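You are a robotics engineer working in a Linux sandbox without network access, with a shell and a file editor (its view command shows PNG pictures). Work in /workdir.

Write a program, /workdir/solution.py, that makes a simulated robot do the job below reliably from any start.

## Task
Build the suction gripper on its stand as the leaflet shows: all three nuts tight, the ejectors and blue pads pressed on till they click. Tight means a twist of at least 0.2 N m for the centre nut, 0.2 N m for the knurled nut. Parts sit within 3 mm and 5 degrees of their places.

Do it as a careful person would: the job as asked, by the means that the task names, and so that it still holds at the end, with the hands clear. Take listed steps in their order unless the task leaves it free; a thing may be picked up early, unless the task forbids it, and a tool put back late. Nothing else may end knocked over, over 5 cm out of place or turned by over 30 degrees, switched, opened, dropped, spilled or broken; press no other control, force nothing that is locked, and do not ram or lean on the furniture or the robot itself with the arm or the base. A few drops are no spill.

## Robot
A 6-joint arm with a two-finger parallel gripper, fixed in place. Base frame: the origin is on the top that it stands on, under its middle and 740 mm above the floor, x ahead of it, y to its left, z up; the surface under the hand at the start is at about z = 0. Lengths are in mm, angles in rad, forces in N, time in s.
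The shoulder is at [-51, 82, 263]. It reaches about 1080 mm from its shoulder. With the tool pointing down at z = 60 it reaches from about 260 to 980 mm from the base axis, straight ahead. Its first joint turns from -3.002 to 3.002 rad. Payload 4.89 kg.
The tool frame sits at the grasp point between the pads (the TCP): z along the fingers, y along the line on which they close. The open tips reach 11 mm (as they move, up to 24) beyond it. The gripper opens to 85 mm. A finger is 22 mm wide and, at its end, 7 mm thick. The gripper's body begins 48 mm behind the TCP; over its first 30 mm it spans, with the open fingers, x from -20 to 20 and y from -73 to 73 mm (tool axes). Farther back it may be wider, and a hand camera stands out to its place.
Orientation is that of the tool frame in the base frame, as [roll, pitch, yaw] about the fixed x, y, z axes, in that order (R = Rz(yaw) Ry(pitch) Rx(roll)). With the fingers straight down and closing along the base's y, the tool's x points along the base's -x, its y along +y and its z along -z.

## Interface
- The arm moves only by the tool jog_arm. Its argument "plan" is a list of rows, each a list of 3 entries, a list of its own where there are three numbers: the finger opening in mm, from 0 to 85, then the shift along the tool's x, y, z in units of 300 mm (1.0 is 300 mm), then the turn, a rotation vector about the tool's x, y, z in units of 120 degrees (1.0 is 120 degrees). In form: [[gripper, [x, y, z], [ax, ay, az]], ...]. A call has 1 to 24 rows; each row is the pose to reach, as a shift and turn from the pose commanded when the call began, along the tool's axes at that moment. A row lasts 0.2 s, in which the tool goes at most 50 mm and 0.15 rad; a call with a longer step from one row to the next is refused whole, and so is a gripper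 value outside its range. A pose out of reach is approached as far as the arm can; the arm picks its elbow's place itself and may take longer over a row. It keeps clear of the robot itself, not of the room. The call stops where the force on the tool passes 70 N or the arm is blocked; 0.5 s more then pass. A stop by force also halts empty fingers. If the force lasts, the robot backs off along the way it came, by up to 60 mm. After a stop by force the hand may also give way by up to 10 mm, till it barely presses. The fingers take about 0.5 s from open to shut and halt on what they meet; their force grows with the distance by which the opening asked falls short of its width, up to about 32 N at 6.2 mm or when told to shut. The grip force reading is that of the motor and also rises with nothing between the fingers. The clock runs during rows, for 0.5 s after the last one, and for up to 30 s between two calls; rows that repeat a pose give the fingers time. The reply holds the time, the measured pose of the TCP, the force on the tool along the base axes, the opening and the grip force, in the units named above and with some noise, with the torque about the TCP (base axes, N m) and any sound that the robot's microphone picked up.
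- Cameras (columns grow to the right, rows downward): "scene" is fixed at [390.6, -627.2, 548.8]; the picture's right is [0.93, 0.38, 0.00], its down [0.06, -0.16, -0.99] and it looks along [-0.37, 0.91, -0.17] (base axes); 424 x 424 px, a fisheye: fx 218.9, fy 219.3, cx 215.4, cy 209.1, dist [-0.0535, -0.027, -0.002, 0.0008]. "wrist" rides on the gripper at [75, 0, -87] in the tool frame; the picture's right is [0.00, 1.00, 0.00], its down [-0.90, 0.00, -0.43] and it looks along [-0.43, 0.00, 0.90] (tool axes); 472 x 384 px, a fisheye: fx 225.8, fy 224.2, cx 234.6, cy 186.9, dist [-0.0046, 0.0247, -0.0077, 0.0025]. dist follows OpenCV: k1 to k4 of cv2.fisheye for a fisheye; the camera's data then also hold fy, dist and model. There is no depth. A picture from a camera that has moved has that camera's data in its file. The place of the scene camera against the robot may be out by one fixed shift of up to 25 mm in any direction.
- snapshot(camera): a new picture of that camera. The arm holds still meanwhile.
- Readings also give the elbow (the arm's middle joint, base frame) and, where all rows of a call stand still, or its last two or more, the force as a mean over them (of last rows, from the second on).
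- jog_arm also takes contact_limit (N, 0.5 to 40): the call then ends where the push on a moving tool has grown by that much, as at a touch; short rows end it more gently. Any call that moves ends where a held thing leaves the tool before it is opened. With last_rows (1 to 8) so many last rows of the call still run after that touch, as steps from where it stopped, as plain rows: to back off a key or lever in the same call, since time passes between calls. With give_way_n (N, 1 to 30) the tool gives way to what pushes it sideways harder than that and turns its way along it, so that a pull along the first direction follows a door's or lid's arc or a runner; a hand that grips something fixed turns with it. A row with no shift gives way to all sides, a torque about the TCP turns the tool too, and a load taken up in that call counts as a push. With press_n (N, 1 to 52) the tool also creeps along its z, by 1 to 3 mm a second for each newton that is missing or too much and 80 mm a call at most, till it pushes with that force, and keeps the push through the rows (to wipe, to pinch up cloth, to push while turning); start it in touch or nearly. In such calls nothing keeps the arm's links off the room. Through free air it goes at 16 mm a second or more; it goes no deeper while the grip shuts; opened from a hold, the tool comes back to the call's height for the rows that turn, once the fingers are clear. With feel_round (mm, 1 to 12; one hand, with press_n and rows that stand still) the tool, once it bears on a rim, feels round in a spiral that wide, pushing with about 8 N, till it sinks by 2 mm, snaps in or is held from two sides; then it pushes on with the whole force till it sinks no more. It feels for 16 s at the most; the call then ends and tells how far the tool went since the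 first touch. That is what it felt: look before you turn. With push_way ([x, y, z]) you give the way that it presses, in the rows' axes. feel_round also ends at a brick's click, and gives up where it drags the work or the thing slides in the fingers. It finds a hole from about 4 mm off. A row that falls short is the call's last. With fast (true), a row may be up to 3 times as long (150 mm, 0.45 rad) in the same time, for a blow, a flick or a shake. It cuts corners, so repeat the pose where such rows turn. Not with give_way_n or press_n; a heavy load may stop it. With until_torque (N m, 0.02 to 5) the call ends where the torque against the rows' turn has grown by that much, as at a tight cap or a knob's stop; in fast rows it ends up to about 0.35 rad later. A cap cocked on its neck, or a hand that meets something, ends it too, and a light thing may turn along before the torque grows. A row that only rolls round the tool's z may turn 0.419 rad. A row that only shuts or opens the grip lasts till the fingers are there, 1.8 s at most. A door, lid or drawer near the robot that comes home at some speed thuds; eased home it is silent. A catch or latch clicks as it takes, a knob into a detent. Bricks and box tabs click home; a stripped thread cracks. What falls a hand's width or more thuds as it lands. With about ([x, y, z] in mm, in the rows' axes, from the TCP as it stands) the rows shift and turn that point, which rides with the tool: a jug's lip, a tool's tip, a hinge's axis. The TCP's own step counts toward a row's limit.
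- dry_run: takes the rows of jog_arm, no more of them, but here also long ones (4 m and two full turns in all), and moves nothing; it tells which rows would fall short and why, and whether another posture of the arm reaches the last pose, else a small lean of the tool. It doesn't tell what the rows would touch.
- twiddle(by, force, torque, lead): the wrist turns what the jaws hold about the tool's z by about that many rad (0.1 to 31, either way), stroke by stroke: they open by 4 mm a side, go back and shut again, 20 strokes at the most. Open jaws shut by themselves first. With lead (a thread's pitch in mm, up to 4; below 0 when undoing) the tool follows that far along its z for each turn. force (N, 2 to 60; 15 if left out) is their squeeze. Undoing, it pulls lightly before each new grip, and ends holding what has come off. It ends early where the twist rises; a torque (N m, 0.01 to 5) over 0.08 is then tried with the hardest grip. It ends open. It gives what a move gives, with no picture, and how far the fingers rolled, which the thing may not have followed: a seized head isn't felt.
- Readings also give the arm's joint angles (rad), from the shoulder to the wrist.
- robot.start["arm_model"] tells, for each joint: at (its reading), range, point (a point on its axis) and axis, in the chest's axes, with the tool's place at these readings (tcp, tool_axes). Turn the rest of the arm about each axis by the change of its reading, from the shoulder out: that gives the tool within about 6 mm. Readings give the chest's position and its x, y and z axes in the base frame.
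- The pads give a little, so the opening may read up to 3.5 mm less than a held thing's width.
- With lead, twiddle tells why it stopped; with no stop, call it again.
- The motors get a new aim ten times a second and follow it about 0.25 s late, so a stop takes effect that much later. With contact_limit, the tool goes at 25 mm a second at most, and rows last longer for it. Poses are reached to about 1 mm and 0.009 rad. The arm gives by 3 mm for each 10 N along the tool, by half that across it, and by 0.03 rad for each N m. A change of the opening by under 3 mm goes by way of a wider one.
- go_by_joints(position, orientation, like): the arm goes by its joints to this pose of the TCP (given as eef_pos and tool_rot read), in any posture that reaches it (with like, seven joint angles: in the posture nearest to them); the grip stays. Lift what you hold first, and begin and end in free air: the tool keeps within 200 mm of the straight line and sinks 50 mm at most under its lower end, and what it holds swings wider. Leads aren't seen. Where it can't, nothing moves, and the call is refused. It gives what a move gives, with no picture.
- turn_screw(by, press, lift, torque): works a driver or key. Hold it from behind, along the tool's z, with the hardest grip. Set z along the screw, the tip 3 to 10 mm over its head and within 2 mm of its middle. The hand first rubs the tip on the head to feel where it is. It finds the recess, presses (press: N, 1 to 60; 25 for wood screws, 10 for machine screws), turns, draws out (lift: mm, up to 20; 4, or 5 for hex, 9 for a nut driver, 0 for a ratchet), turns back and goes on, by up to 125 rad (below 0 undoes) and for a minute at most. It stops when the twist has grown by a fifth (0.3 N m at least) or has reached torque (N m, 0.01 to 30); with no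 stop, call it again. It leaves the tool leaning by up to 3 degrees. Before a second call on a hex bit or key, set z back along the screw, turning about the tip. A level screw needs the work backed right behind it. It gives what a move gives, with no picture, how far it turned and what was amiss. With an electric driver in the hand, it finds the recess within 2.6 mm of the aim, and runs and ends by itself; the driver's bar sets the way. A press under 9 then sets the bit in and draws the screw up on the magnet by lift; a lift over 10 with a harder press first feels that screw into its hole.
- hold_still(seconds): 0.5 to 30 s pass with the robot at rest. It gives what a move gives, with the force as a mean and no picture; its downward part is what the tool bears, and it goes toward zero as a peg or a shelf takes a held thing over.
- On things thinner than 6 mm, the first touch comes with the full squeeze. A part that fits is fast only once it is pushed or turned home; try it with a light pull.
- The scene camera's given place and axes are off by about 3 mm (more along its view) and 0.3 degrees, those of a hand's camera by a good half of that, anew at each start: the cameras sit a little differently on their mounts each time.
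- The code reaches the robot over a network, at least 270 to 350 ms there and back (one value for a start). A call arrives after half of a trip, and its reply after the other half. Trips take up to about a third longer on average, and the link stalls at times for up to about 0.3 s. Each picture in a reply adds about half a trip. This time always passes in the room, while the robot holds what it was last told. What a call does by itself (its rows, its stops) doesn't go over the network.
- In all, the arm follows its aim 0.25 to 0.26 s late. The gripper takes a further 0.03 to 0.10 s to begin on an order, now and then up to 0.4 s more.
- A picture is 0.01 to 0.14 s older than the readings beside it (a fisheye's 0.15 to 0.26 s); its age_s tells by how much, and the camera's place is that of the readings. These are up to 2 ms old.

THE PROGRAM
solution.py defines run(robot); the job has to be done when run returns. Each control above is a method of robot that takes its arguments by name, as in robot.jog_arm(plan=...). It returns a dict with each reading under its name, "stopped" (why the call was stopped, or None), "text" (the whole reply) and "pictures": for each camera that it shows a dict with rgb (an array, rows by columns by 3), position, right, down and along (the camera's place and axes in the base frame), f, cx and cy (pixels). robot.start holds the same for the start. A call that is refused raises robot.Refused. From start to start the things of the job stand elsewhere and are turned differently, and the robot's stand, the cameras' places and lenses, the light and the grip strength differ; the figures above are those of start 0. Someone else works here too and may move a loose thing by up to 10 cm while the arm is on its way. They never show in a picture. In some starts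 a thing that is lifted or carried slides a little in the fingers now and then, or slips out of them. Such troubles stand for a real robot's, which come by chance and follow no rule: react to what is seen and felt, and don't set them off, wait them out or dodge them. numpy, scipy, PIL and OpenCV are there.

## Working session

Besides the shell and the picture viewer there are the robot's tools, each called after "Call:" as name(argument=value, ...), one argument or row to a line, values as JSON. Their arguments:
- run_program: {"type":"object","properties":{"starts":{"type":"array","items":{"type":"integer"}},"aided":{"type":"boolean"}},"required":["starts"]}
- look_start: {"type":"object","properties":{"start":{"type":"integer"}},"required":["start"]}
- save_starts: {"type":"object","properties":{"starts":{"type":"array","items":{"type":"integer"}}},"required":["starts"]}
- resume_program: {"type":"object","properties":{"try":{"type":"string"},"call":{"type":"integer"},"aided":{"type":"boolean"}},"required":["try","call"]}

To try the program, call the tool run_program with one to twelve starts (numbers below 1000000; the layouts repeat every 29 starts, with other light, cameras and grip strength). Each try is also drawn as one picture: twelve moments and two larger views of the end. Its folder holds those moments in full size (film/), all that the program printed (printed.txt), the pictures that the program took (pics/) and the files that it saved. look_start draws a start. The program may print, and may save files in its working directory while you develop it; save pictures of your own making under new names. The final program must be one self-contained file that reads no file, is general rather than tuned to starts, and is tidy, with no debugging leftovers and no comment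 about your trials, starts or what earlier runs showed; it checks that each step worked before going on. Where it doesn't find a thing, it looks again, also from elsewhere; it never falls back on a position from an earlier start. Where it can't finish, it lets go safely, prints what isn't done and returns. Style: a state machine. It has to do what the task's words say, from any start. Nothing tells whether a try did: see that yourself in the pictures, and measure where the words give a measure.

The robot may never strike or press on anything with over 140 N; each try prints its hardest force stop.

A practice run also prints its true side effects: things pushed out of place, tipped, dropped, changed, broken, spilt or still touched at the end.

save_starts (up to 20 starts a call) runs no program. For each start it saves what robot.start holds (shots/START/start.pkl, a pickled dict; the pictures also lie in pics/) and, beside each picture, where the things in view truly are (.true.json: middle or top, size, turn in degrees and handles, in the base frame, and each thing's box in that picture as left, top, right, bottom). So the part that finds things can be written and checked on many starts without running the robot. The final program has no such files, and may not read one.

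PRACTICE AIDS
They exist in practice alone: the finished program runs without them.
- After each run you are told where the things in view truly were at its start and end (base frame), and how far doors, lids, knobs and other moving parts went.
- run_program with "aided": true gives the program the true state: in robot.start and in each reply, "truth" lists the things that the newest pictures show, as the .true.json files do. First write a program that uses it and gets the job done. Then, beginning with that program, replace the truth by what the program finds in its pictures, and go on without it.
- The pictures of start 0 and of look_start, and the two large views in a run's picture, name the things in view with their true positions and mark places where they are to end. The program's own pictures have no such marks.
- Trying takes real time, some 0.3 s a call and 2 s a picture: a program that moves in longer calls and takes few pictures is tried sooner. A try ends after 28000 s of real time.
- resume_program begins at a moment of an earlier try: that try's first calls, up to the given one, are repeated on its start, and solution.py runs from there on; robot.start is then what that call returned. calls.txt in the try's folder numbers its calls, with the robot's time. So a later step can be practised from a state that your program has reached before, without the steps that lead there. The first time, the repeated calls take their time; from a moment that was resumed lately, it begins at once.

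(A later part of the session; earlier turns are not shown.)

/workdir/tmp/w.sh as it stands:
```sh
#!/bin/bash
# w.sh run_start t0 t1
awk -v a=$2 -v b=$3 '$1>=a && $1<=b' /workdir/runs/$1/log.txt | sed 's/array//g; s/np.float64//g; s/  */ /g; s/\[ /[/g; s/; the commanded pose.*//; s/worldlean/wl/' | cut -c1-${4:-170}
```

Call:
run_program(
  starts=[1,2,4,5,8,10,13,14,15,16,18,23],
  aided=true,
)

```text
start 1: the program ran to its end; ended at 2550 s after 928 calls; force stops 0; side effects: none; picture: runs/030_start1/film.png
truly, at the start (base frame, mm): flange adapter middle [277.0, 330.0, 10.0], turned 95.0 degrees; cross beam middle [401.0, 516.0, 25.0], turned 91.0 degrees; pad plate middle [352.0, 113.0, 23.0], turned 168.0 degrees; pad plate middle [188.0, 323.0, 29.0], turned 10.0 degrees; centre nut middle [92.0, 196.0, 8.0], turned 55.0 degrees; knurled nut middle [349.0, 306.0, 8.0], turned 102.0 degrees; knurled nut middle [469.0, 349.0, 8.0], turned 150.0 degrees; vacuum ejector middle [359.0, 883.0, 18.0], turned -133.0 degrees; vacuum ejector middle [513.0, 501.0, 18.0], turned 84.0 degrees; suction pad middle [458.0, 735.0, 11.0], turned -12.0 degrees; suction pad middle [389.0, 795.0, 11.0], turned 136.0 degrees; suction pad middle [483.0, 798.0, 11.0], turned -127.0 degrees; suction pad middle [479.0, 635.0, 11.0], turned 47.0 degrees; suction pad middle [307.0, 646.0, 11.0], turned -15.0 degrees; suction pad middle [358.0, 701.0, 11.0], turned -63.0 degrees; suction pad middle [172.0, 659.0, 11.0], turned 75.0 degrees
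truly, at the end (base frame, mm): flange adapter middle [275.0, 500.0, 60.0], turned 89.0 degrees; cross beam middle [275.0, 500.0, 87.0], turned 90.0 degrees; pad plate middle [275.0, 621.0, 103.0], turned 90.0 degrees; pad plate middle [274.0, 377.0, 103.0], turned 90.0 degrees; centre nut middle [275.0, 500.0, 89.0], turned 126.0 degrees; knurled nut middle [275.0, 378.0, 97.0], turned 132.0 degrees; knurled nut middle [275.0, 622.0, 97.0], turned 147.0 degrees; vacuum ejector middle [275.0, 436.0, 100.0], turned -90.0 degrees; vacuum ejector middle [275.0, 564.0, 100.0], turned 90.0 degrees; suction pad middle [326.0, 638.0, 126.0], turned 19.0 degrees; suction pad middle [224.0, 604.0, 126.0], turned 135.0 degrees; suction pad middle [224.0, 638.0, 126.0], turned -127.0 degrees; suction pad middle [325.0, 394.0, 127.0], turned 78.0 degrees; suction pad middle [325.0, 360.0, 126.0], turned -12.0 degrees; suction pad middle [326.0, 604.0, 126.0], turned -34.0 degrees; suction pad middle [223.0, 360.0, 126.0], turned 106.0 degrees
152 INJECT pad at [125.  44.  34.]
156 put_aside: the pad slipped out of the fingers
269 put_on: the cross beam slipped out of the fingers
366 INJECT centre nut at [ -1.   1. 121.]
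371 put_on: the centre nut slipped out of the fingers
384 fasten: the centre nut isn't in its seat
976 pick: the fingers didn't close on the centre nut
1868 INJECT ejector at [  -3. -201.   37.]
1873 put_on: the ejector slipped out of the fingers
2174 INJECT ejector at [  31. -106.   69.]
2179 put_on: the ejector slipped out of the fingers
2215 put_aside: the ejector has turned in the fingers
the gripper is built

start 2: the program ran to its end; ended at 1739 s after 629 calls; force stops 0; side effects: none; picture: runs/030_start2/film.png
truly, at the start (base frame, mm): flange adapter middle [468.0, 352.0, 10.0], turned -141.0 degrees; cross beam middle [284.0, 474.0, 27.0], turned -123.0 degrees; pad plate middle [201.0, 239.0, 35.0], turned -84.0 degrees; pad plate middle [397.0, 201.0, 21.0], turned 171.0 degrees; centre nut middle [274.0, 122.0, 7.0], turned 147.0 degrees; knurled nut middle [267.0, 366.0, 7.0], turned 92.0 degrees; knurled nut middle [335.0, 195.0, 7.0], turned 162.0 degrees; vacuum ejector middle [357.0, 730.0, 18.0], turned -45.0 degrees; vacuum ejector middle [113.0, 783.0, 18.0], turned 31.0 degrees; suction pad middle [129.0, 897.0, 10.0], turned -52.0 degrees; suction pad middle [400.0, 554.0, 10.0], turned 126.0 degrees; suction pad middle [390.0, 665.0, 10.0], turned 76.0 degrees; suction pad middle [157.0, 505.0, 10.0], turned -109.0 degrees; suction pad middle [245.0, 910.0, 18.0], turned 60.0 degrees; suction pad middle [240.0, 662.0, 10.0], turned -130.0 degrees; suction pad middle [260.0, 840.0, 18.0], turned -21.0 degrees
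truly, at the end (base frame, mm): flange adapter middle [275.0, 549.0, 60.0], turned -90.0 degrees; cross beam middle [275.0, 549.0, 87.0], turned -90.0 degrees; pad plate middle [274.0, 672.0, 103.0], turned -90.0 degrees; pad plate middle [275.0, 428.0, 103.0], turned 90.0 degrees; centre nut middle [275.0, 550.0, 89.0], turned -170.0 degrees; knurled nut middle [275.0, 427.0, 97.0], turned 44.0 degrees; knurled nut middle [275.0, 671.0, 97.0], turned -168.0 degrees; vacuum ejector middle [275.0, 485.0, 100.0], turned 91.0 degrees; vacuum ejector middle [275.0, 613.0, 100.0], turned 90.0 degrees; suction pad middle [223.0, 688.0, 126.0], turned -52.0 degrees; suction pad middle [326.0, 411.0, 126.0], turned 119.0 degrees; suction pad middle [326.0, 445.0, 126.0], turned 68.0 degrees; suction pad middle [325.0, 689.0, 126.0], turned 75.0 degrees; suction pad middle [224.0, 411.0, 126.0], turned -107.0 degrees; suction pad middle [224.0, 654.0, 126.0], turned 61.0 degrees; suction pad middle [224.0, 445.0, 126.0], turned -130.0 degrees
220 pick: the flange adapter isn't where it was
244 INJECT flange adapter at [-180. -125.   99.]
249 put_on: the flange adapter slipped out of the fingers
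378 INJECT cross beam at [  1.   0. 120.]
383 put_on: the cross beam slipped out of the fingers
758 INJECT pad plate at [-173. -181.   84.]
764 put_on: the pad plate slipped out of the fingers
1482 INJECT pad at [  36. -100.   67.]
1486 put_on: the pad slipped out of the fingers
the gripper is built

start 4: the program ran to its end; ended at 1570 s after 546 calls; force stops 0; side effects: none; picture: runs/030_start4/film.png
truly, at the start (base frame, mm): flange adapter middle [336.0, 341.0, 10.0], turned 23.0 degrees; cross beam middle [363.0, 570.0, 24.0], turned 119.0 degrees; pad plate middle [185.0, 313.0, 21.0], turned -44.0 degrees; pad plate middle [466.0, 25.0, 21.0], turned -15.0 degrees; centre nut middle [239.0, 378.0, 7.0], turned 131.0 degrees; knurled nut middle [375.0, 189.0, 7.0], turned -165.0 degrees; knurled nut middle [400.0, 271.0, 7.0], turned -67.0 degrees; vacuum ejector middle [191.0, 670.0, 18.0], turned -86.0 degrees; vacuum ejector middle [155.0, 918.0, 18.0], turned 61.0 degrees; suction pad middle [443.0, 854.0, 10.0], turned 34.0 degrees; suction pad middle [446.0, 744.0, 10.0], turned -124.0 degrees; suction pad middle [113.0, 824.0, 10.0], turned 62.0 degrees; suction pad middle [382.0, 751.0, 10.0], turned -74.0 degrees; suction pad middle [508.0, 614.0, 10.0], turned -24.0 degrees; suction pad middle [300.0, 962.0, 10.0], turned 110.0 degrees; suction pad middle [182.0, 728.0, 10.0], turned 126.0 degrees
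truly, at the end (base frame, mm): flange adapter middle [275.0, 500.0, 60.0], turned 90.0 degrees; cross beam middle [275.0, 499.0, 87.0], turned 90.0 degrees; pad plate middle [274.0, 377.0, 103.0], turned -90.0 degrees; pad plate middle [275.0, 621.0, 103.0], turned 90.0 degrees; centre nut middle [275.0, 500.0, 89.0], turned 129.0 degrees; knurled nut middle [275.0, 621.0, 97.0], turned -158.0 degrees; knurled nut middle [275.0, 377.0, 97.0], turned -58.0 degrees; vacuum ejector middle [275.0, 435.0, 100.0], turned 90.0 degrees; vacuum ejector middle [275.0, 563.0, 100.0], turned 90.0 degrees; suction pad middle [224.0, 604.0, 126.0], turned 23.0 degrees; suction pad middle [325.0, 394.0, 126.0], turned -126.0 degrees; suction pad middle [223.0, 395.0, 126.0], turned 61.0 degrees; suction pad middle [326.0, 604.0, 126.0], turned -71.0 degrees; suction pad middle [325.0, 360.0, 126.0], turned -27.0 degrees; suction pad middle [223.0, 638.0, 126.0], turned 172.0 degrees; suction pad middle [326.0, 638.0, 126.0], turned 15.0 degrees
177 INJECT flange adapter at [-160.  -63.   97.]
182 put_on: the flange adapter slipped out of the fingers
526 INJECT pad plate at [-123.   -0.  129.]
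531 put_on: the pad plate slipped out of the fingers
1264 INJECT pad at [-140.   52.  147.]
1269 put_on: the pad slipped out of the fingers
1290 pick: the pad isn't where it was
1415 INJECT pad at [ 295. -136.   31.]
1420 put_aside: the pad slipped out of the fingers
the gripper is built

start 5: the program ran to its end; ended at 1720 s after 628 calls; force stops 0; side effects: none; picture: runs/030_start5/film.png
truly, at the start (base frame, mm): flange adapter middle [444.0, -41.0, 10.0], turned -47.0 degrees; cross beam middle [675.0, 210.0, 23.0], turned 24.0 degrees; pad plate middle [343.0, -81.0, 29.0], turned 165.0 degrees; pad plate middle [354.0, -255.0, 21.0], turned -49.0 degrees; centre nut middle [490.0, 103.0, 7.0], turned -107.0 degrees; knurled nut middle [546.0, 30.0, 7.0], turned 24.0 degrees; knurled nut middle [602.0, 139.0, 7.0], turned -98.0 degrees; vacuum ejector middle [601.0, 375.0, 18.0], turned 63.0 degrees; suction pad middle [874.0, 324.0, 10.0], turned 69.0 degrees; suction pad middle [890.0, 436.0, 10.0], turned 168.0 degrees; suction pad middle [584.0, 485.0, 10.0], turned 54.0 degrees; suction pad middle [659.0, 344.0, 10.0], turned 128.0 degrees; suction pad middle [692.0, 617.0, 10.0], turned 9.0 degrees; suction pad middle [549.0, 407.0, 10.0], turned -143.0 degrees
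truly, at the end (base frame, mm): flange adapter middle [548.0, 230.0, 60.0], turned 45.0 degrees; cross beam middle [548.0, 230.0, 87.0], turned 45.0 degrees; pad plate middle [461.0, 144.0, 103.0], turned -135.0 degrees; pad plate middle [634.0, 316.0, 103.0], turned -135.0 degrees; centre nut middle [548.0, 230.0, 89.0], turned 93.0 degrees; knurled nut middle [634.0, 316.0, 97.0], turned 28.0 degrees; knurled nut middle [461.0, 144.0, 97.0], turned -82.0 degrees; vacuum ejector middle [593.0, 275.0, 100.0], turned 46.0 degrees; vacuum ejector middle [502.0, 185.0, 100.0], turned 45.0 degrees; suction pad middle [658.0, 268.0, 126.0], turned 67.0 degrees; suction pad middle [682.0, 292.0, 126.0], turned 140.0 degrees; suction pad middle [437.0, 192.0, 126.0], turned 53.0 degrees; suction pad middle [486.0, 96.0, 126.0], turned -59.0 degrees; suction pad middle [586.0, 340.0, 126.0], turned 10.0 degrees; suction pad middle [509.0, 121.0, 126.0], turned -47.0 degrees; suction pad middle [610.0, 364.0, 126.0], turned -101.0 degrees
127 INJECT pad at [134.  32.  93.]
132 put_aside: the pad slipped out of the fingers
238 put_aside: the pad has turned in the fingers
632 pick: the fingers didn't close on the pad plate
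660 put_on: the pad plate slipped out of the fingers
1246 INJECT ejector at [159. -76. 150.]
1252 put_on: the ejector slipped out of the fingers
1413 INJECT pad at [125. 126.  91.]
1418 put_on: the pad slipped out of the fingers
1453 INJECT pad at [-139.   50.  147.]
1458 put_on: the pad slipped out of the fingers
the gripper is built

start 8: the simulator could not run this start; take another

start 10: the program ran to its end; ended at 1453 s after 532 calls; force stops 0; side effects: none; picture: runs/030_start10/film.png
truly, at the start (base frame, mm): flange adapter middle [400.0, 192.0, 10.0], turned 29.0 degrees; cross beam middle [668.0, 110.0, 33.0], turned 45.0 degrees; pad plate middle [433.0, -156.0, 29.0], turned 173.0 degrees; pad plate middle [476.0, 60.0, 21.0], turned -10.0 degrees; centre nut middle [372.0, -171.0, 7.0], turned 125.0 degrees; knurled nut middle [237.0, -106.0, 7.0], turned -123.0 degrees; knurled nut middle [427.0, -92.0, 8.0], turned 71.0 degrees; vacuum ejector middle [519.0, 334.0, 18.0], turned -85.0 degrees; vacuum ejector middle [668.0, 335.0, 18.0], turned 39.0 degrees; suction pad middle [719.0, 581.0, 10.0], turned 155.0 degrees; suction pad middle [622.0, 300.0, 10.0], turned 109.0 degrees; suction pad middle [858.0, 326.0, 10.0], turned 119.0 degrees; suction pad middle [812.0, 222.0, 10.0], turned 7.0 degrees; suction pad middle [806.0, 281.0, 10.0], turned -32.0 degrees; suction pad middle [599.0, 457.0, 10.0], turned -85.0 degrees; suction pad middle [723.0, 448.0, 18.0], turned 58.0 degrees
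truly, at the end (base frame, mm): flange adapter middle [548.0, 230.0, 60.0], turned 45.0 degrees; cross beam middle [547.0, 230.0, 87.0], turned 45.0 degrees; pad plate middle [633.0, 316.0, 103.0], turned -135.0 degrees; pad plate middle [461.0, 144.0, 103.0], turned 45.0 degrees; centre nut middle [548.0, 230.0, 89.0], turned 126.0 degrees; knurled nut middle [634.0, 316.0, 97.0], turned -57.0 degrees; knurled nut middle [461.0, 144.0, 97.0], turned 76.0 degrees; vacuum ejector middle [593.0, 275.0, 100.0], turned -135.0 degrees; vacuum ejector middle [502.0, 184.0, 100.0], turned 45.0 degrees; suction pad middle [609.0, 364.0, 126.0], turned 123.0 degrees; suction pad middle [413.0, 168.0, 126.0], turned -162.0 degrees; suction pad middle [682.0, 292.0, 126.0], turned 120.0 degrees; suction pad middle [509.0, 120.0, 126.0], turned 38.0 degrees; suction pad middle [658.0, 268.0, 126.0], turned -31.0 degrees; suction pad middle [437.0, 192.0, 126.0], turned -113.0 degrees; suction pad middle [585.0, 340.0, 126.0], turned 58.0 degrees
552 INJECT flip pad plate
557 put_on: the pad plate slipped out of the fingers
1126 INJECT ejector at [ 54.  94. 108.]
1131 put_on: the ejector slipped out of the fingers
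1400 INJECT pad at [137.  52. 148.]
1405 put_on: the pad slipped out of the fingers
1416 fasten: the pad isn't in its seat
the gripper is built

start 13: the program ran to its end; ended at 2133 s after 773 calls; force stops 0; side effects: none; picture: runs/030_start13/film.png
truly, at the start (base frame, mm): flange adapter middle [428.0, -84.0, 10.0], turned 131.0 degrees; cross beam middle [561.0, 128.0, 31.0], turned 131.0 degrees; pad plate middle [351.0, -252.0, 21.0], turned 116.0 degrees; pad plate middle [326.0, 136.0, 28.0], turned -58.0 degrees; centre nut middle [328.0, -154.0, 7.0], turned -80.0 degrees; knurled nut middle [175.0, 54.0, 7.0], turned 40.0 degrees; knurled nut middle [544.0, -32.0, 7.0], turned 149.0 degrees; vacuum ejector middle [678.0, 598.0, 18.0], turned -66.0 degrees; vacuum ejector middle [912.0, 323.0, 18.0], turned 55.0 degrees; suction pad middle [448.0, 277.0, 10.0], turned 70.0 degrees; suction pad middle [862.0, 301.0, 10.0], turned 177.0 degrees; suction pad middle [735.0, 178.0, 14.0], turned 142.0 degrees; suction pad middle [564.0, 357.0, 10.0], turned 72.0 degrees; suction pad middle [659.0, 325.0, 10.0], turned -76.0 degrees; suction pad middle [665.0, 511.0, 10.0], turned 90.0 degrees; leaflet middle [337.0, 452.0, 132.0], turned 36.0 degrees
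truly, at the end (base frame, mm): flange adapter middle [548.0, 229.0, 60.0], turned -135.0 degrees; cross beam middle [548.0, 229.0, 87.0], turned -135.0 degrees; pad plate middle [634.0, 315.0, 103.0], turned -135.0 degrees; pad plate middle [462.0, 143.0, 103.0], turned -135.0 degrees; centre nut middle [549.0, 229.0, 89.0], turned -54.0 degrees; knurled nut middle [635.0, 315.0, 97.0], turned -166.0 degrees; knurled nut middle [462.0, 143.0, 97.0], turned 148.0 degrees; vacuum ejector middle [594.0, 274.0, 100.0], turned -135.0 degrees; vacuum ejector middle [503.0, 184.0, 100.0], turned 45.0 degrees; suction pad middle [486.0, 95.0, 126.0], turned 28.0 degrees; suction pad middle [658.0, 267.0, 126.0], turned 178.0 degrees; suction pad middle [510.0, 119.0, 126.0], turned 112.0 degrees; suction pad middle [913.0, 614.0, 10.0], turned -75.0 degrees; suction pad middle [414.0, 167.0, 126.0], turned 72.0 degrees; suction pad middle [438.0, 191.0, 126.0], turned 167.0 degrees; suction pad middle [682.0, 291.0, 126.0], turned -20.0 degrees
201 INJECT pad at [ 144. -111.   40.]
205 put_aside: the pad slipped out of the fingers
572 INJECT flip pad plate
577 put_on: the pad plate slipped out of the fingers
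616 INJECT pad plate at [-123.    1.  129.]
621 put_on: the pad plate slipped out of the fingers
628 fasten: the pad plate doesn't go home
652 INJECT pad plate at [-123.    1.  130.]
657 put_on: the pad plate slipped out of the fingers
675 pick: the fingers didn't close on the pad plate
982 put_aside: the knurled nut has turned in the fingers
986 LEANT the wrist leant on something, up to 4 N
986 put_aside: leant on something
988 LEANT the wrist leant on something, up to 9 N
992 LEANT the wrist leant on something, up to 80 N
994 LEANT the wrist leant on something, up to 20 N
995 LEANT the wrist leant on something, up to 67 N
999 LEANT the wrist leant on something, up to 6 N
999 search: leant on something
1585 INJECT pad at [-37. 105. 112.]
1590 put_on: the pad slipped out of the fingers
1850 choose: the pad can't be grasped
1862 choose: the pad can't be grasped
1875 choose: the pad can't be grasped
1889 choose: the pad can't be grasped
1904 choose: the pad can't be grasped
1918 choose: the pad can't be grasped
1932 choose: the pad can't be grasped
1946 choose: the pad can't be grasped
1960 choose: the pad can't be grasped
1974 choose: the pad can't be grasped
1987 choose: the pad can't be grasped
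2000 choose: the pad can't be grasped
2014 choose: the pad can't be grasped
2028 choose: the pad can't be grasped
2041 choose: the pad can't be grasped
2055 choose: the pad can't be grasped
2068 choose: the pad can't be grasped
2082 choose: the pad can't be grasped
2096 choose: the pad can't be grasped
2110 choose: the pad can't be grasped
2123 choose: the pad can't be grasped
not done: pad

start 14: the program ran to its end; ended at 1365 s after 496 calls; force stops 0; side effects: none; picture: runs/030_start14/film.png
truly, at the start (base frame, mm): flange adapter middle [419.0, -82.0, 10.0], turned -45.0 degrees; cross beam middle [676.0, 159.0, 30.0], turned -158.0 degrees; pad plate middle [487.0, 50.0, 21.0], turned 65.0 degrees; pad plate middle [336.0, 134.0, 29.0], turned -89.0 degrees; centre nut middle [408.0, -172.0, 7.0], turned 30.0 degrees; knurled nut middle [367.0, -137.0, 7.0], turned -75.0 degrees; knurled nut middle [574.0, 25.0, 7.0], turned -170.0 degrees; vacuum ejector middle [532.0, 382.0, 18.0], turned -132.0 degrees; vacuum ejector middle [600.0, 439.0, 18.0], turned 26.0 degrees; suction pad middle [663.0, 455.0, 10.0], turned -33.0 degrees; suction pad middle [595.0, 353.0, 10.0], turned 125.0 degrees; suction pad middle [734.0, 568.0, 10.0], turned 177.0 degrees; suction pad middle [721.0, 519.0, 10.0], turned -57.0 degrees; suction pad middle [492.0, 284.0, 10.0], turned -56.0 degrees
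truly, at the end (base frame, mm): flange adapter middle [548.0, 230.0, 60.0], turned 45.0 degrees; cross beam middle [548.0, 230.0, 87.0], turned -135.0 degrees; pad plate middle [461.0, 144.0, 103.0], turned 45.0 degrees; pad plate middle [634.0, 316.0, 103.0], turned -135.0 degrees; centre nut middle [548.0, 230.0, 89.0], turned 62.0 degrees; knurled nut middle [634.0, 316.0, 97.0], turned -30.0 degrees; knurled nut middle [461.0, 144.0, 97.0], turned -166.0 degrees; vacuum ejector middle [503.0, 184.0, 100.0], turned -135.0 degrees; vacuum ejector middle [593.0, 275.0, 100.0], turned 45.0 degrees; suction pad middle [610.0, 364.0, 126.0], turned 58.0 degrees; suction pad middle [658.0, 268.0, 126.0], turned 155.0 degrees; suction pad middle [437.0, 192.0, 126.0], turned -63.0 degrees; suction pad middle [413.0, 168.0, 126.0], turned 124.0 degrees; suction pad middle [682.0, 292.0, 126.0], turned 146.0 degrees; suction pad middle [586.0, 340.0, 126.0], turned 3.0 degrees; suction pad middle [485.0, 96.0, 126.0], turned -24.0 degrees
130 put_aside: the pad plate slipped out of the fingers
the gripper is built

start 15: the program ran to its end; ended at 2014 s after 754 calls; force stops 0; side effects: none; picture: runs/030_start15/film.png
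truly, at the start (base frame, mm): flange adapter middle [479.0, -21.0, 10.0], turned -159.0 degrees; cross beam middle [645.0, 113.0, 33.0], turned 39.0 degrees; pad plate middle [484.0, 147.0, 27.0], turned -50.0 degrees; pad plate middle [420.0, -130.0, 21.0], turned -51.0 degrees; centre nut middle [426.0, 55.0, 7.0], turned 11.0 degrees; knurled nut middle [404.0, 120.0, 7.0], turned -136.0 degrees; knurled nut middle [428.0, 277.0, 7.0], turned -138.0 degrees; vacuum ejector middle [606.0, 398.0, 18.0], turned -110.0 degrees; vacuum ejector middle [648.0, 600.0, 18.0], turned -177.0 degrees; suction pad middle [657.0, 255.0, 10.0], turned -3.0 degrees; suction pad middle [721.0, 310.0, 10.0], turned -108.0 degrees; suction pad middle [634.0, 298.0, 10.0], turned 48.0 degrees; suction pad middle [645.0, 360.0, 10.0], turned -12.0 degrees; suction pad middle [921.0, 489.0, 10.0], turned -84.0 degrees; suction pad middle [572.0, 263.0, 20.0], turned 25.0 degrees; suction pad middle [623.0, 465.0, 10.0], turned -171.0 degrees
truly, at the end (base frame, mm): flange adapter middle [549.0, 230.0, 60.0], turned -135.0 degrees; cross beam middle [548.0, 230.0, 87.0], turned 45.0 degrees; pad plate middle [634.0, 316.0, 103.0], turned -135.0 degrees; pad plate middle [462.0, 144.0, 103.0], turned -135.0 degrees; centre nut middle [548.0, 230.0, 89.0], turned 39.0 degrees; knurled nut middle [462.0, 143.0, 97.0], turned 165.0 degrees; knurled nut middle [634.0, 316.0, 97.0], turned -166.0 degrees; vacuum ejector middle [503.0, 184.0, 100.0], turned -135.0 degrees; vacuum ejector middle [593.0, 275.0, 100.0], turned -135.0 degrees; suction pad middle [659.0, 268.0, 126.0], turned -33.0 degrees; suction pad middle [586.0, 340.0, 126.0], turned -79.0 degrees; suction pad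 middle [510.0, 120.0, 126.0], turned 50.0 degrees; suction pad middle [413.0, 167.0, 126.0], turned 96.0 degrees; suction pad middle [610.0, 364.0, 126.0], turned -117.0 degrees; suction pad middle [486.0, 96.0, 126.0], turned -2.0 degrees; suction pad middle [437.0, 191.0, 126.0], turned 161.0 degrees
211 INJECT pad at [43. 93. 92.]
216 put_aside: the pad slipped out of the fingers
429 INJECT centre nut at [ -1.   0. 121.]
434 put_on: the centre nut slipped out of the fingers
448 fasten: the centre nut isn't in its seat
560 INJECT centre nut at [-19.  10. 136.]
565 put_aside: the centre nut slipped out of the fingers
706 pick: the centre nut can't be measured steadily
1033 INJECT flip pad plate
1038 put_on: the pad plate slipped out of the fingers
1685 pick: the fingers didn't close on the pad
1762 INJECT pad at [-162. -109.   34.]
1767 put_aside: the pad slipped out of the fingers
the gripper is built

start 16: the program ran to its end; ended at 1039 s after 340 calls; force stops 0; side effects: none; picture: runs/030_start16/film.png
truly, at the start (base frame, mm): flange adapter middle [353.0, 301.0, 10.0], turned 111.0 degrees; cross beam middle [621.0, 147.0, 31.0], turned 25.0 degrees; pad plate middle [325.0, -161.0, 21.0], turned 74.0 degrees; pad plate middle [361.0, 114.0, 21.0], turned -106.0 degrees; centre nut middle [467.0, -68.0, 7.0], turned 114.0 degrees; knurled nut middle [379.0, -42.0, 7.0], turned 161.0 degrees; knurled nut middle [265.0, -196.0, 7.0], turned -147.0 degrees; vacuum ejector middle [787.0, 312.0, 18.0], turned 89.0 degrees; vacuum ejector middle [520.0, 406.0, 18.0], turned -167.0 degrees; suction pad middle [830.0, 356.0, 10.0], turned 161.0 degrees; suction pad middle [815.0, 423.0, 10.0], turned -11.0 degrees; suction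 pad middle [444.0, 390.0, 10.0], turned 172.0 degrees; suction pad middle [714.0, 583.0, 10.0], turned 106.0 degrees; suction pad middle [537.0, 316.0, 10.0], turned 160.0 degrees; suction pad middle [747.0, 280.0, 10.0], turned 147.0 degrees; suction pad middle [500.0, 476.0, 10.0], turned 51.0 degrees
truly, at the end (base frame, mm): flange adapter middle [477.0, 229.0, 60.0], turned 45.0 degrees; cross beam middle [477.0, 230.0, 87.0], turned 45.0 degrees; pad plate middle [390.0, 144.0, 103.0], turned 45.0 degrees; pad plate middle [361.0, 114.0, 21.0], turned -106.0 degrees; centre nut middle [477.0, 230.0, 89.0], turned 114.0 degrees; knurled nut middle [379.0, -42.0, 7.0], turned 161.0 degrees; knurled nut middle [265.0, -196.0, 7.0], turned -147.0 degrees; vacuum ejector middle [787.0, 312.0, 18.0], turned 89.0 degrees; vacuum ejector middle [547.0, 470.0, 18.0], turned -158.0 degrees; suction pad middle [830.0, 356.0, 10.0], turned 161.0 degrees; suction pad middle [815.0, 423.0, 10.0], turned -11.0 degrees; suction pad middle [444.0, 390.0, 10.0], turned 172.0 degrees; suction pad middle [714.0, 583.0, 10.0], turned 106.0 degrees; suction pad middle [941.0, 466.0, 10.0], turned -121.0 degrees; suction pad middle [417.0, 337.0, 10.0], turned 170.0 degrees; suction pad middle [747.0, 280.0, 10.0], turned 147.0 degrees
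190 INJECT ejector at [220. 123.  34.]
195 put_aside: the ejector slipped out of the fingers
724 choose: the pad plate can't be grasped
743 choose: the pad plate can't be grasped
756 choose: the pad plate can't be grasped
768 choose: the pad plate can't be grasped
780 choose: the pad plate can't be grasped
793 choose: the pad plate can't be grasped
807 choose: the pad plate can't be grasped
823 choose: the pad plate can't be grasped
839 choose: the pad plate can't be grasped
855 choose: the pad plate can't be grasped
874 choose: the pad plate can't be grasped
889 choose: the pad plate can't be grasped
905 choose: the pad plate can't be grasped
921 choose: the pad plate can't be grasped
937 choose: the pad plate can't be grasped
954 choose: the pad plate can't be grasped
970 choose: the pad plate can't be grasped
986 choose: the pad plate can't be grasped
1002 choose: the pad plate can't be grasped
1015 choose: the pad plate can't be grasped
1028 choose: the pad plate can't be grasped
not done: pad plate, knurled nut, knurled nut, ejector, ejector, pad, pad, pad, pad, pad, pad, pad, pad

start 18: the program ran to its end; ended at 1779 s after 657 calls; force stops 0; side effects: none; picture: runs/030_start18/film.png
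truly, at the start (base frame, mm): flange adapter middle [365.0, 381.0, 10.0], turned -170.0 degrees; cross beam middle [444.0, 500.0, 33.0], turned 90.0 degrees; pad plate middle [395.0, 245.0, 21.0], turned -50.0 degrees; pad plate middle [486.0, 24.0, 21.0], turned -4.0 degrees; centre nut middle [119.0, 376.0, 7.0], turned -145.0 degrees; knurled nut middle [441.0, -11.0, 7.0], turned -43.0 degrees; knurled nut middle [418.0, 57.0, 7.0], turned -21.0 degrees; vacuum ejector middle [381.0, 684.0, 18.0], turned 99.0 degrees; suction pad middle [408.0, 789.0, 10.0], turned 114.0 degrees; suction pad middle [320.0, 634.0, 10.0], turned 40.0 degrees; suction pad middle [171.0, 544.0, 10.0], turned -38.0 degrees; suction pad middle [277.0, 782.0, 18.0], turned -31.0 degrees; suction pad middle [191.0, 632.0, 10.0], turned -55.0 degrees; suction pad middle [272.0, 623.0, 10.0], turned -140.0 degrees
truly, at the end (base frame, mm): flange adapter middle [275.0, 500.0, 60.0], turned -90.0 degrees; cross beam middle [274.0, 500.0, 87.0], turned 90.0 degrees; pad plate middle [274.0, 377.0, 103.0], turned -90.0 degrees; pad plate middle [274.0, 622.0, 103.0], turned 90.0 degrees; centre nut middle [274.0, 500.0, 89.0], turned 128.0 degrees; knurled nut middle [274.0, 622.0, 97.0], turned -6.0 degrees; knurled nut middle [274.0, 378.0, 97.0], turned -78.0 degrees; vacuum ejector middle [275.0, 436.0, 100.0], turned 90.0 degrees; vacuum ejector middle [274.0, 564.0, 100.0], turned 90.0 degrees; suction pad middle [223.0, 605.0, 126.0], turned 112.0 degrees; suction pad middle [325.0, 395.0, 126.0], turned 42.0 degrees; suction pad middle [223.0, 639.0, 126.0], turned -118.0 degrees; suction pad middle [223.0, 360.0, 126.0], turned -40.0 degrees; suction pad middle [325.0,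 605.0, 126.0], turned -36.0 degrees; suction pad middle [223.0, 394.0, 126.0], turned 94.0 degrees; suction pad middle [325.0, 639.0, 126.0], turned -106.0 degrees
120 INJECT pad at [124.   3.  92.]
124 put_aside: the pad slipped out of the fingers
183 INJECT pad at [145.  98.  32.]
188 put_aside: the pad slipped out of the fingers
684 INJECT knurled nut at [-153.  -32.  154.]
689 put_on: the knurled nut slipped out of the fingers
821 pick: the knurled nut slipped out of the fingers
1409 pick: the pad isn't where it was
1594 INJECT pad at [210. -29. 150.]
1599 put_on: the pad slipped out of the fingers
the gripper is built

start 23: the program ran to its end; ended at 1666 s after 615 calls; force stops 0; side effects: none; picture: runs/030_start23/film.png
truly, at the start (base frame, mm): flange adapter middle [456.0, -8.0, 10.0], turned -52.0 degrees; cross beam middle [259.0, 500.0, 25.0], turned -35.0 degrees; pad plate middle [425.0, 56.0, 21.0], turned -29.0 degrees; pad plate middle [327.0, 227.0, 23.0], turned 25.0 degrees; centre nut middle [258.0, -119.0, 8.0], turned -141.0 degrees; knurled nut middle [169.0, 192.0, 8.0], turned -66.0 degrees; knurled nut middle [378.0, 247.0, 8.0], turned -24.0 degrees; vacuum ejector middle [451.0, 594.0, 18.0], turned 177.0 degrees; vacuum ejector middle [444.0, 773.0, 18.0], turned -5.0 degrees; suction pad middle [353.0, 790.0, 11.0], turned -77.0 degrees; suction pad middle [73.0, 682.0, 11.0], turned 8.0 degrees; suction pad middle [387.0, 858.0, 11.0], turned 19.0 degrees; suction pad middle [442.0, 877.0, 11.0], turned -26.0 degrees; suction pad middle [493.0, 688.0, 11.0], turned 158.0 degrees; suction pad middle [131.0, 655.0, 11.0], turned -8.0 degrees; suction pad middle [171.0, 737.0, 11.0], turned 90.0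 degrees
truly, at the end (base frame, mm): flange adapter middle [275.0, 400.0, 60.0], turned 90.0 degrees; cross beam middle [275.0, 400.0, 87.0], turned -90.0 degrees; pad plate middle [275.0, 522.0, 103.0], turned -90.0 degrees; pad plate middle [275.0, 278.0, 103.0], turned -90.0 degrees; centre nut middle [275.0, 400.0, 89.0], turned -56.0 degrees; knurled nut middle [275.0, 522.0, 97.0], turned -62.0 degrees; knurled nut middle [274.0, 278.0, 97.0], turned -49.0 degrees; vacuum ejector middle [275.0, 336.0, 100.0], turned -90.0 degrees; vacuum ejector middle [275.0, 464.0, 100.0], turned 91.0 degrees; suction pad middle [224.0, 505.0, 126.0], turned -76.0 degrees; suction pad middle [224.0, 295.0, 126.0], turned -20.0 degrees; suction pad middle [326.0, 539.0, 126.0], turned 19.0 degrees; suction pad middle [224.0, 539.0, 126.0], turned -24.0 degrees; suction pad middle [326.0, 295.0, 126.0], turned -173.0 degrees; suction pad middle [224.0, 261.0, 126.0], turned 129.0 degrees; suction pad middle [326.0, 505.0, 127.0], turned 60.0 degrees
174 INJECT flange adapter at [-116. -113.   97.]
179 put_on: the flange adapter slipped out of the fingers
568 INJECT flip pad plate
572 put_on: the pad plate slipped out of the fingers
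1323 INJECT pad at [129. 124.  62.]
1328 put_on: the pad slipped out of the fingers
the gripper is built
```

```bash
cd /workdir; tmp/w.sh 030_start16 80 760 190 | grep "plan\|SAY\|detect" | head -50
```

```text
 90.3 SAY found 16 of 17 parts
 142.4 plan pad [537.09 315.56 0. ] tilt 0 aside True ('cost 0.0 sq 0 flip 0 open 32 back 48 wl 0', 'tip', ([0., 0., 6.])) cpu 0.8
 173.8 SAY put the pad aside
 173.8 plan ejector [520.63 405.48 -0. ] tilt 0 aside True ('cost 0.0 sq 0 flip 0 open 30 back 48 wl 0', 'tip', ([0., 0., 6.])) cpu 0.4
 194.9 SAY put_aside: the ejector slipped out of the fingers
 201.8 detect 2 [('ejector', ([547.38, 469.32, 0. ]), 0)]
 216.8 plan flange adapter [353.46 300.7 0. ] tilt 0 aside False ('cost 0.0 sq 1 flip 0 open 68 back 48 wl 0', 'tip', ([0., -0., 4.])) cpu 0.4
 249.7 SAY the flange adapter is on
 249.7 plan cross beam [621.18 148.07 14.71] tilt 5 aside False ('cost 0.1 sq 1 flip 0 open 52 back 48 wl 4', 'tip', ([0., -0., 2.])) cpu 0.1
 279.5 SAY the cross beam is on
 286.5 detect 2 []
 328.8 plan centre nut [466.8 -67.65 0. ] tilt 0 aside False ('cost 0.0 sq 1 flip 0 open 40 back 48 wl 0', 'tip', ([0. , 0. , 3.1])) cpu 0.3
 591.1 SAY the centre nut is on
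 591.1 plan pad plate [324.42 -160.89 -1.26] tilt 1 aside False ('cost 0.9 sq 1 flip 0 open 68 back 48 wl 0', 'tip', ([0., -0., 3.])) cpu 0.2
 621.5 SAY the pad plate is on
 628.0 detect 2 []
 723.8 detect 14 [('pad plate', ([361.06, 114.05, 0.16]), 1)]
 723.8 plan pad plate [361.06 114.05 0.16] tilt 1 aside False False cpu 2.0
 723.8 SAY choose: the pad plate can't be grasped
 742.7 detect 2 [('pad plate', ([361.36, 113.74, -0.25]), 0)]
 742.7 plan pad plate [361.36 113.74 -0.25] tilt 0 aside False False cpu 1.6
 742.7 SAY choose: the pad plate can't be grasped
 755.8 detect 2 [('pad plate', ([361.3 , 113.96, 0.21]), 0)]
 755.8 plan pad plate [361.3 113.96 0.21] tilt 0 aside False False cpu 1.6
 755.8 SAY choose: the pad plate can't be grasped
```

```bash
cd /workdir && tmp/w.sh 030_start13 925 1030 200 | grep -v "settle" | head -50
```

```text
 925.3 look 81
 925.3 built [('cross beam', ([-1.1 , 0.08, 0.04, 0.03, 0.16, -0.18])), ('pad plate', ([0.21, -0.14, -0.41, 0. , -0.03, -0.09])), ('pad plate', ([0., 0., 0., 0., 0., 0.]))]
 925.3 SAY the knurled nut is on
 925.3 plan knurled nut [174.24 54.92 -0. ] tilt 0 aside False ('cost 6.0 sq 0 flip 0 open 36 back 48 wl 38', 'tip', ([-0.27, 0.16, 9.21])) cpu 1.5
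 931.4 look 82
 931.4 refresh True [-0.29 -1.45 0. -0. -0. 0.02]
 939.6 feel [0.19 -0.04 -0.54]
 941.3 grip 16.6 25.5 [0.12 -0.16 0.13]
 941.3 look 83
 941.3 hold q 0.66 change [0.33 0.21 0. -0. -0. -0.13] mid [-0.51 -0.22 23.77] w 25.5
 943.6 feel [0.06 0.22 -0. ]
 949.1 look 84
 949.1 hold q 1.00 change [0. 0.04 0.52 -0. 0. -0.11] mid [-0.51 -0.25 23.24] w 25.5
 954.2 feel touched [3.61 -0.3 -3.99]
 957.0 look 85
 957.0 refresh True [-0.46 0.67 0. 0. -0. 0.02]
 957.0 SAY put the knurled nut aside
 957.0 plan knurled nut [346.92 186.74 0.03] tilt 0 aside False ('cost 0.0 sq 1 flip 0 open 40 back 48 wl 0', 'tip', ([0. , -0. , 3.1])) cpu 0.6
 963.6 look 86
 963.6 refresh True [-5.58 -2.17 5.05 26.89 40.23 106.89]
 963.6 plan knurled nut [351.19 182.55 5.08] tilt 41 aside False ('cost 3.6 sq 0 flip 0 open 40 back 48 wl 9', 'tip', ([-0. , -3.4 , 4.06])) cpu 1.3
 969.4 look 87
 969.4 refresh True [-0.09 -0.23 0.21 -0. -0.35 -0.4 ]
 977.6 feel [-0.15 0.8 -0.1 ]
 979.0 grip 16.6 25.6 [0.13 -0.04 -0.11]
 979.0 look 88
 979.0 hold q 0.53 change [-3.71 0.13 0. 0. 0. 0.04] mid [3.87 -0.14 17.32] w 25.6
 981.3 feel [0.03 0.24 0.07]
 982.4 look 89
 982.4 hold q 0.96 change [11.22 0.08 5.69 -0.01 -48.24 -0.02] mid [3.78 -0.23 13.23] w 25.6
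 982.4 SAY put_aside: the knurled nut has turned in the fingers
 982.4 look 90
 982.4 hold q 0.93 change [-0. 0.02 -0.01 -0. -0. 0.01] mid [3.78 -0.25 13.24] w 25.6
 986.3 reply ['the wrist leant on something, up to 4 N']
 986.3 SAY put_aside: leant on something
 987.8 reply ['the wrist leant on something, up to 9 N']
 987.8 look 91
 987.8 hold q 0.89 change [0. 0.02 -0.03 0. -0. -0.1 ] mid [3.78 -0.26 13.27] w 25.6
 989.4 look 92
 989.4 hold q 0.89 change [0. 0.01 -0. 0. -0. -0.08] mid [3.78 -0.26 13.27] w 25.6
 992.5 reply ['the wrist leant on something, up to 80 N', 'stopped in row 9: the arm was blocked (hand on something outside)
 992.5 feel touched [-23.32 3.46 -16.21]
 993.9 reply ['the wrist leant on something, up to 20 N']
 995.0 reply ['the wrist leant on something, up to 67 N', 'stopped in row 2: the arm was blocked (hand on something outside)
 995.0 look 93
 995.0 refresh False [0. 0. 0. 0. 0. 0.]
 995.0 SAY put the knurled nut aside
 999.2 reply ['the wrist leant on something, up to 6 N']
 999.2 SAY search: leant on something
 1000.7 look 94
```

```bash
cd /workdir && ls && wc -l dev/p*.py
```

```text
__pycache__
dev
dev_026
dev_029
mk.sh
pics
runs
shots
solution.py
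start0
tmp
   282 dev/p1_geo.py
   301 dev/p2_vision.py
   199 dev/p3_world.py
   121 dev/p4_hand.py
   202 dev/p5_parts.py
   251 dev/p6_find.py
   222 dev/p7_grasp.py
   667 dev/p8_job.py
  2245 total
```

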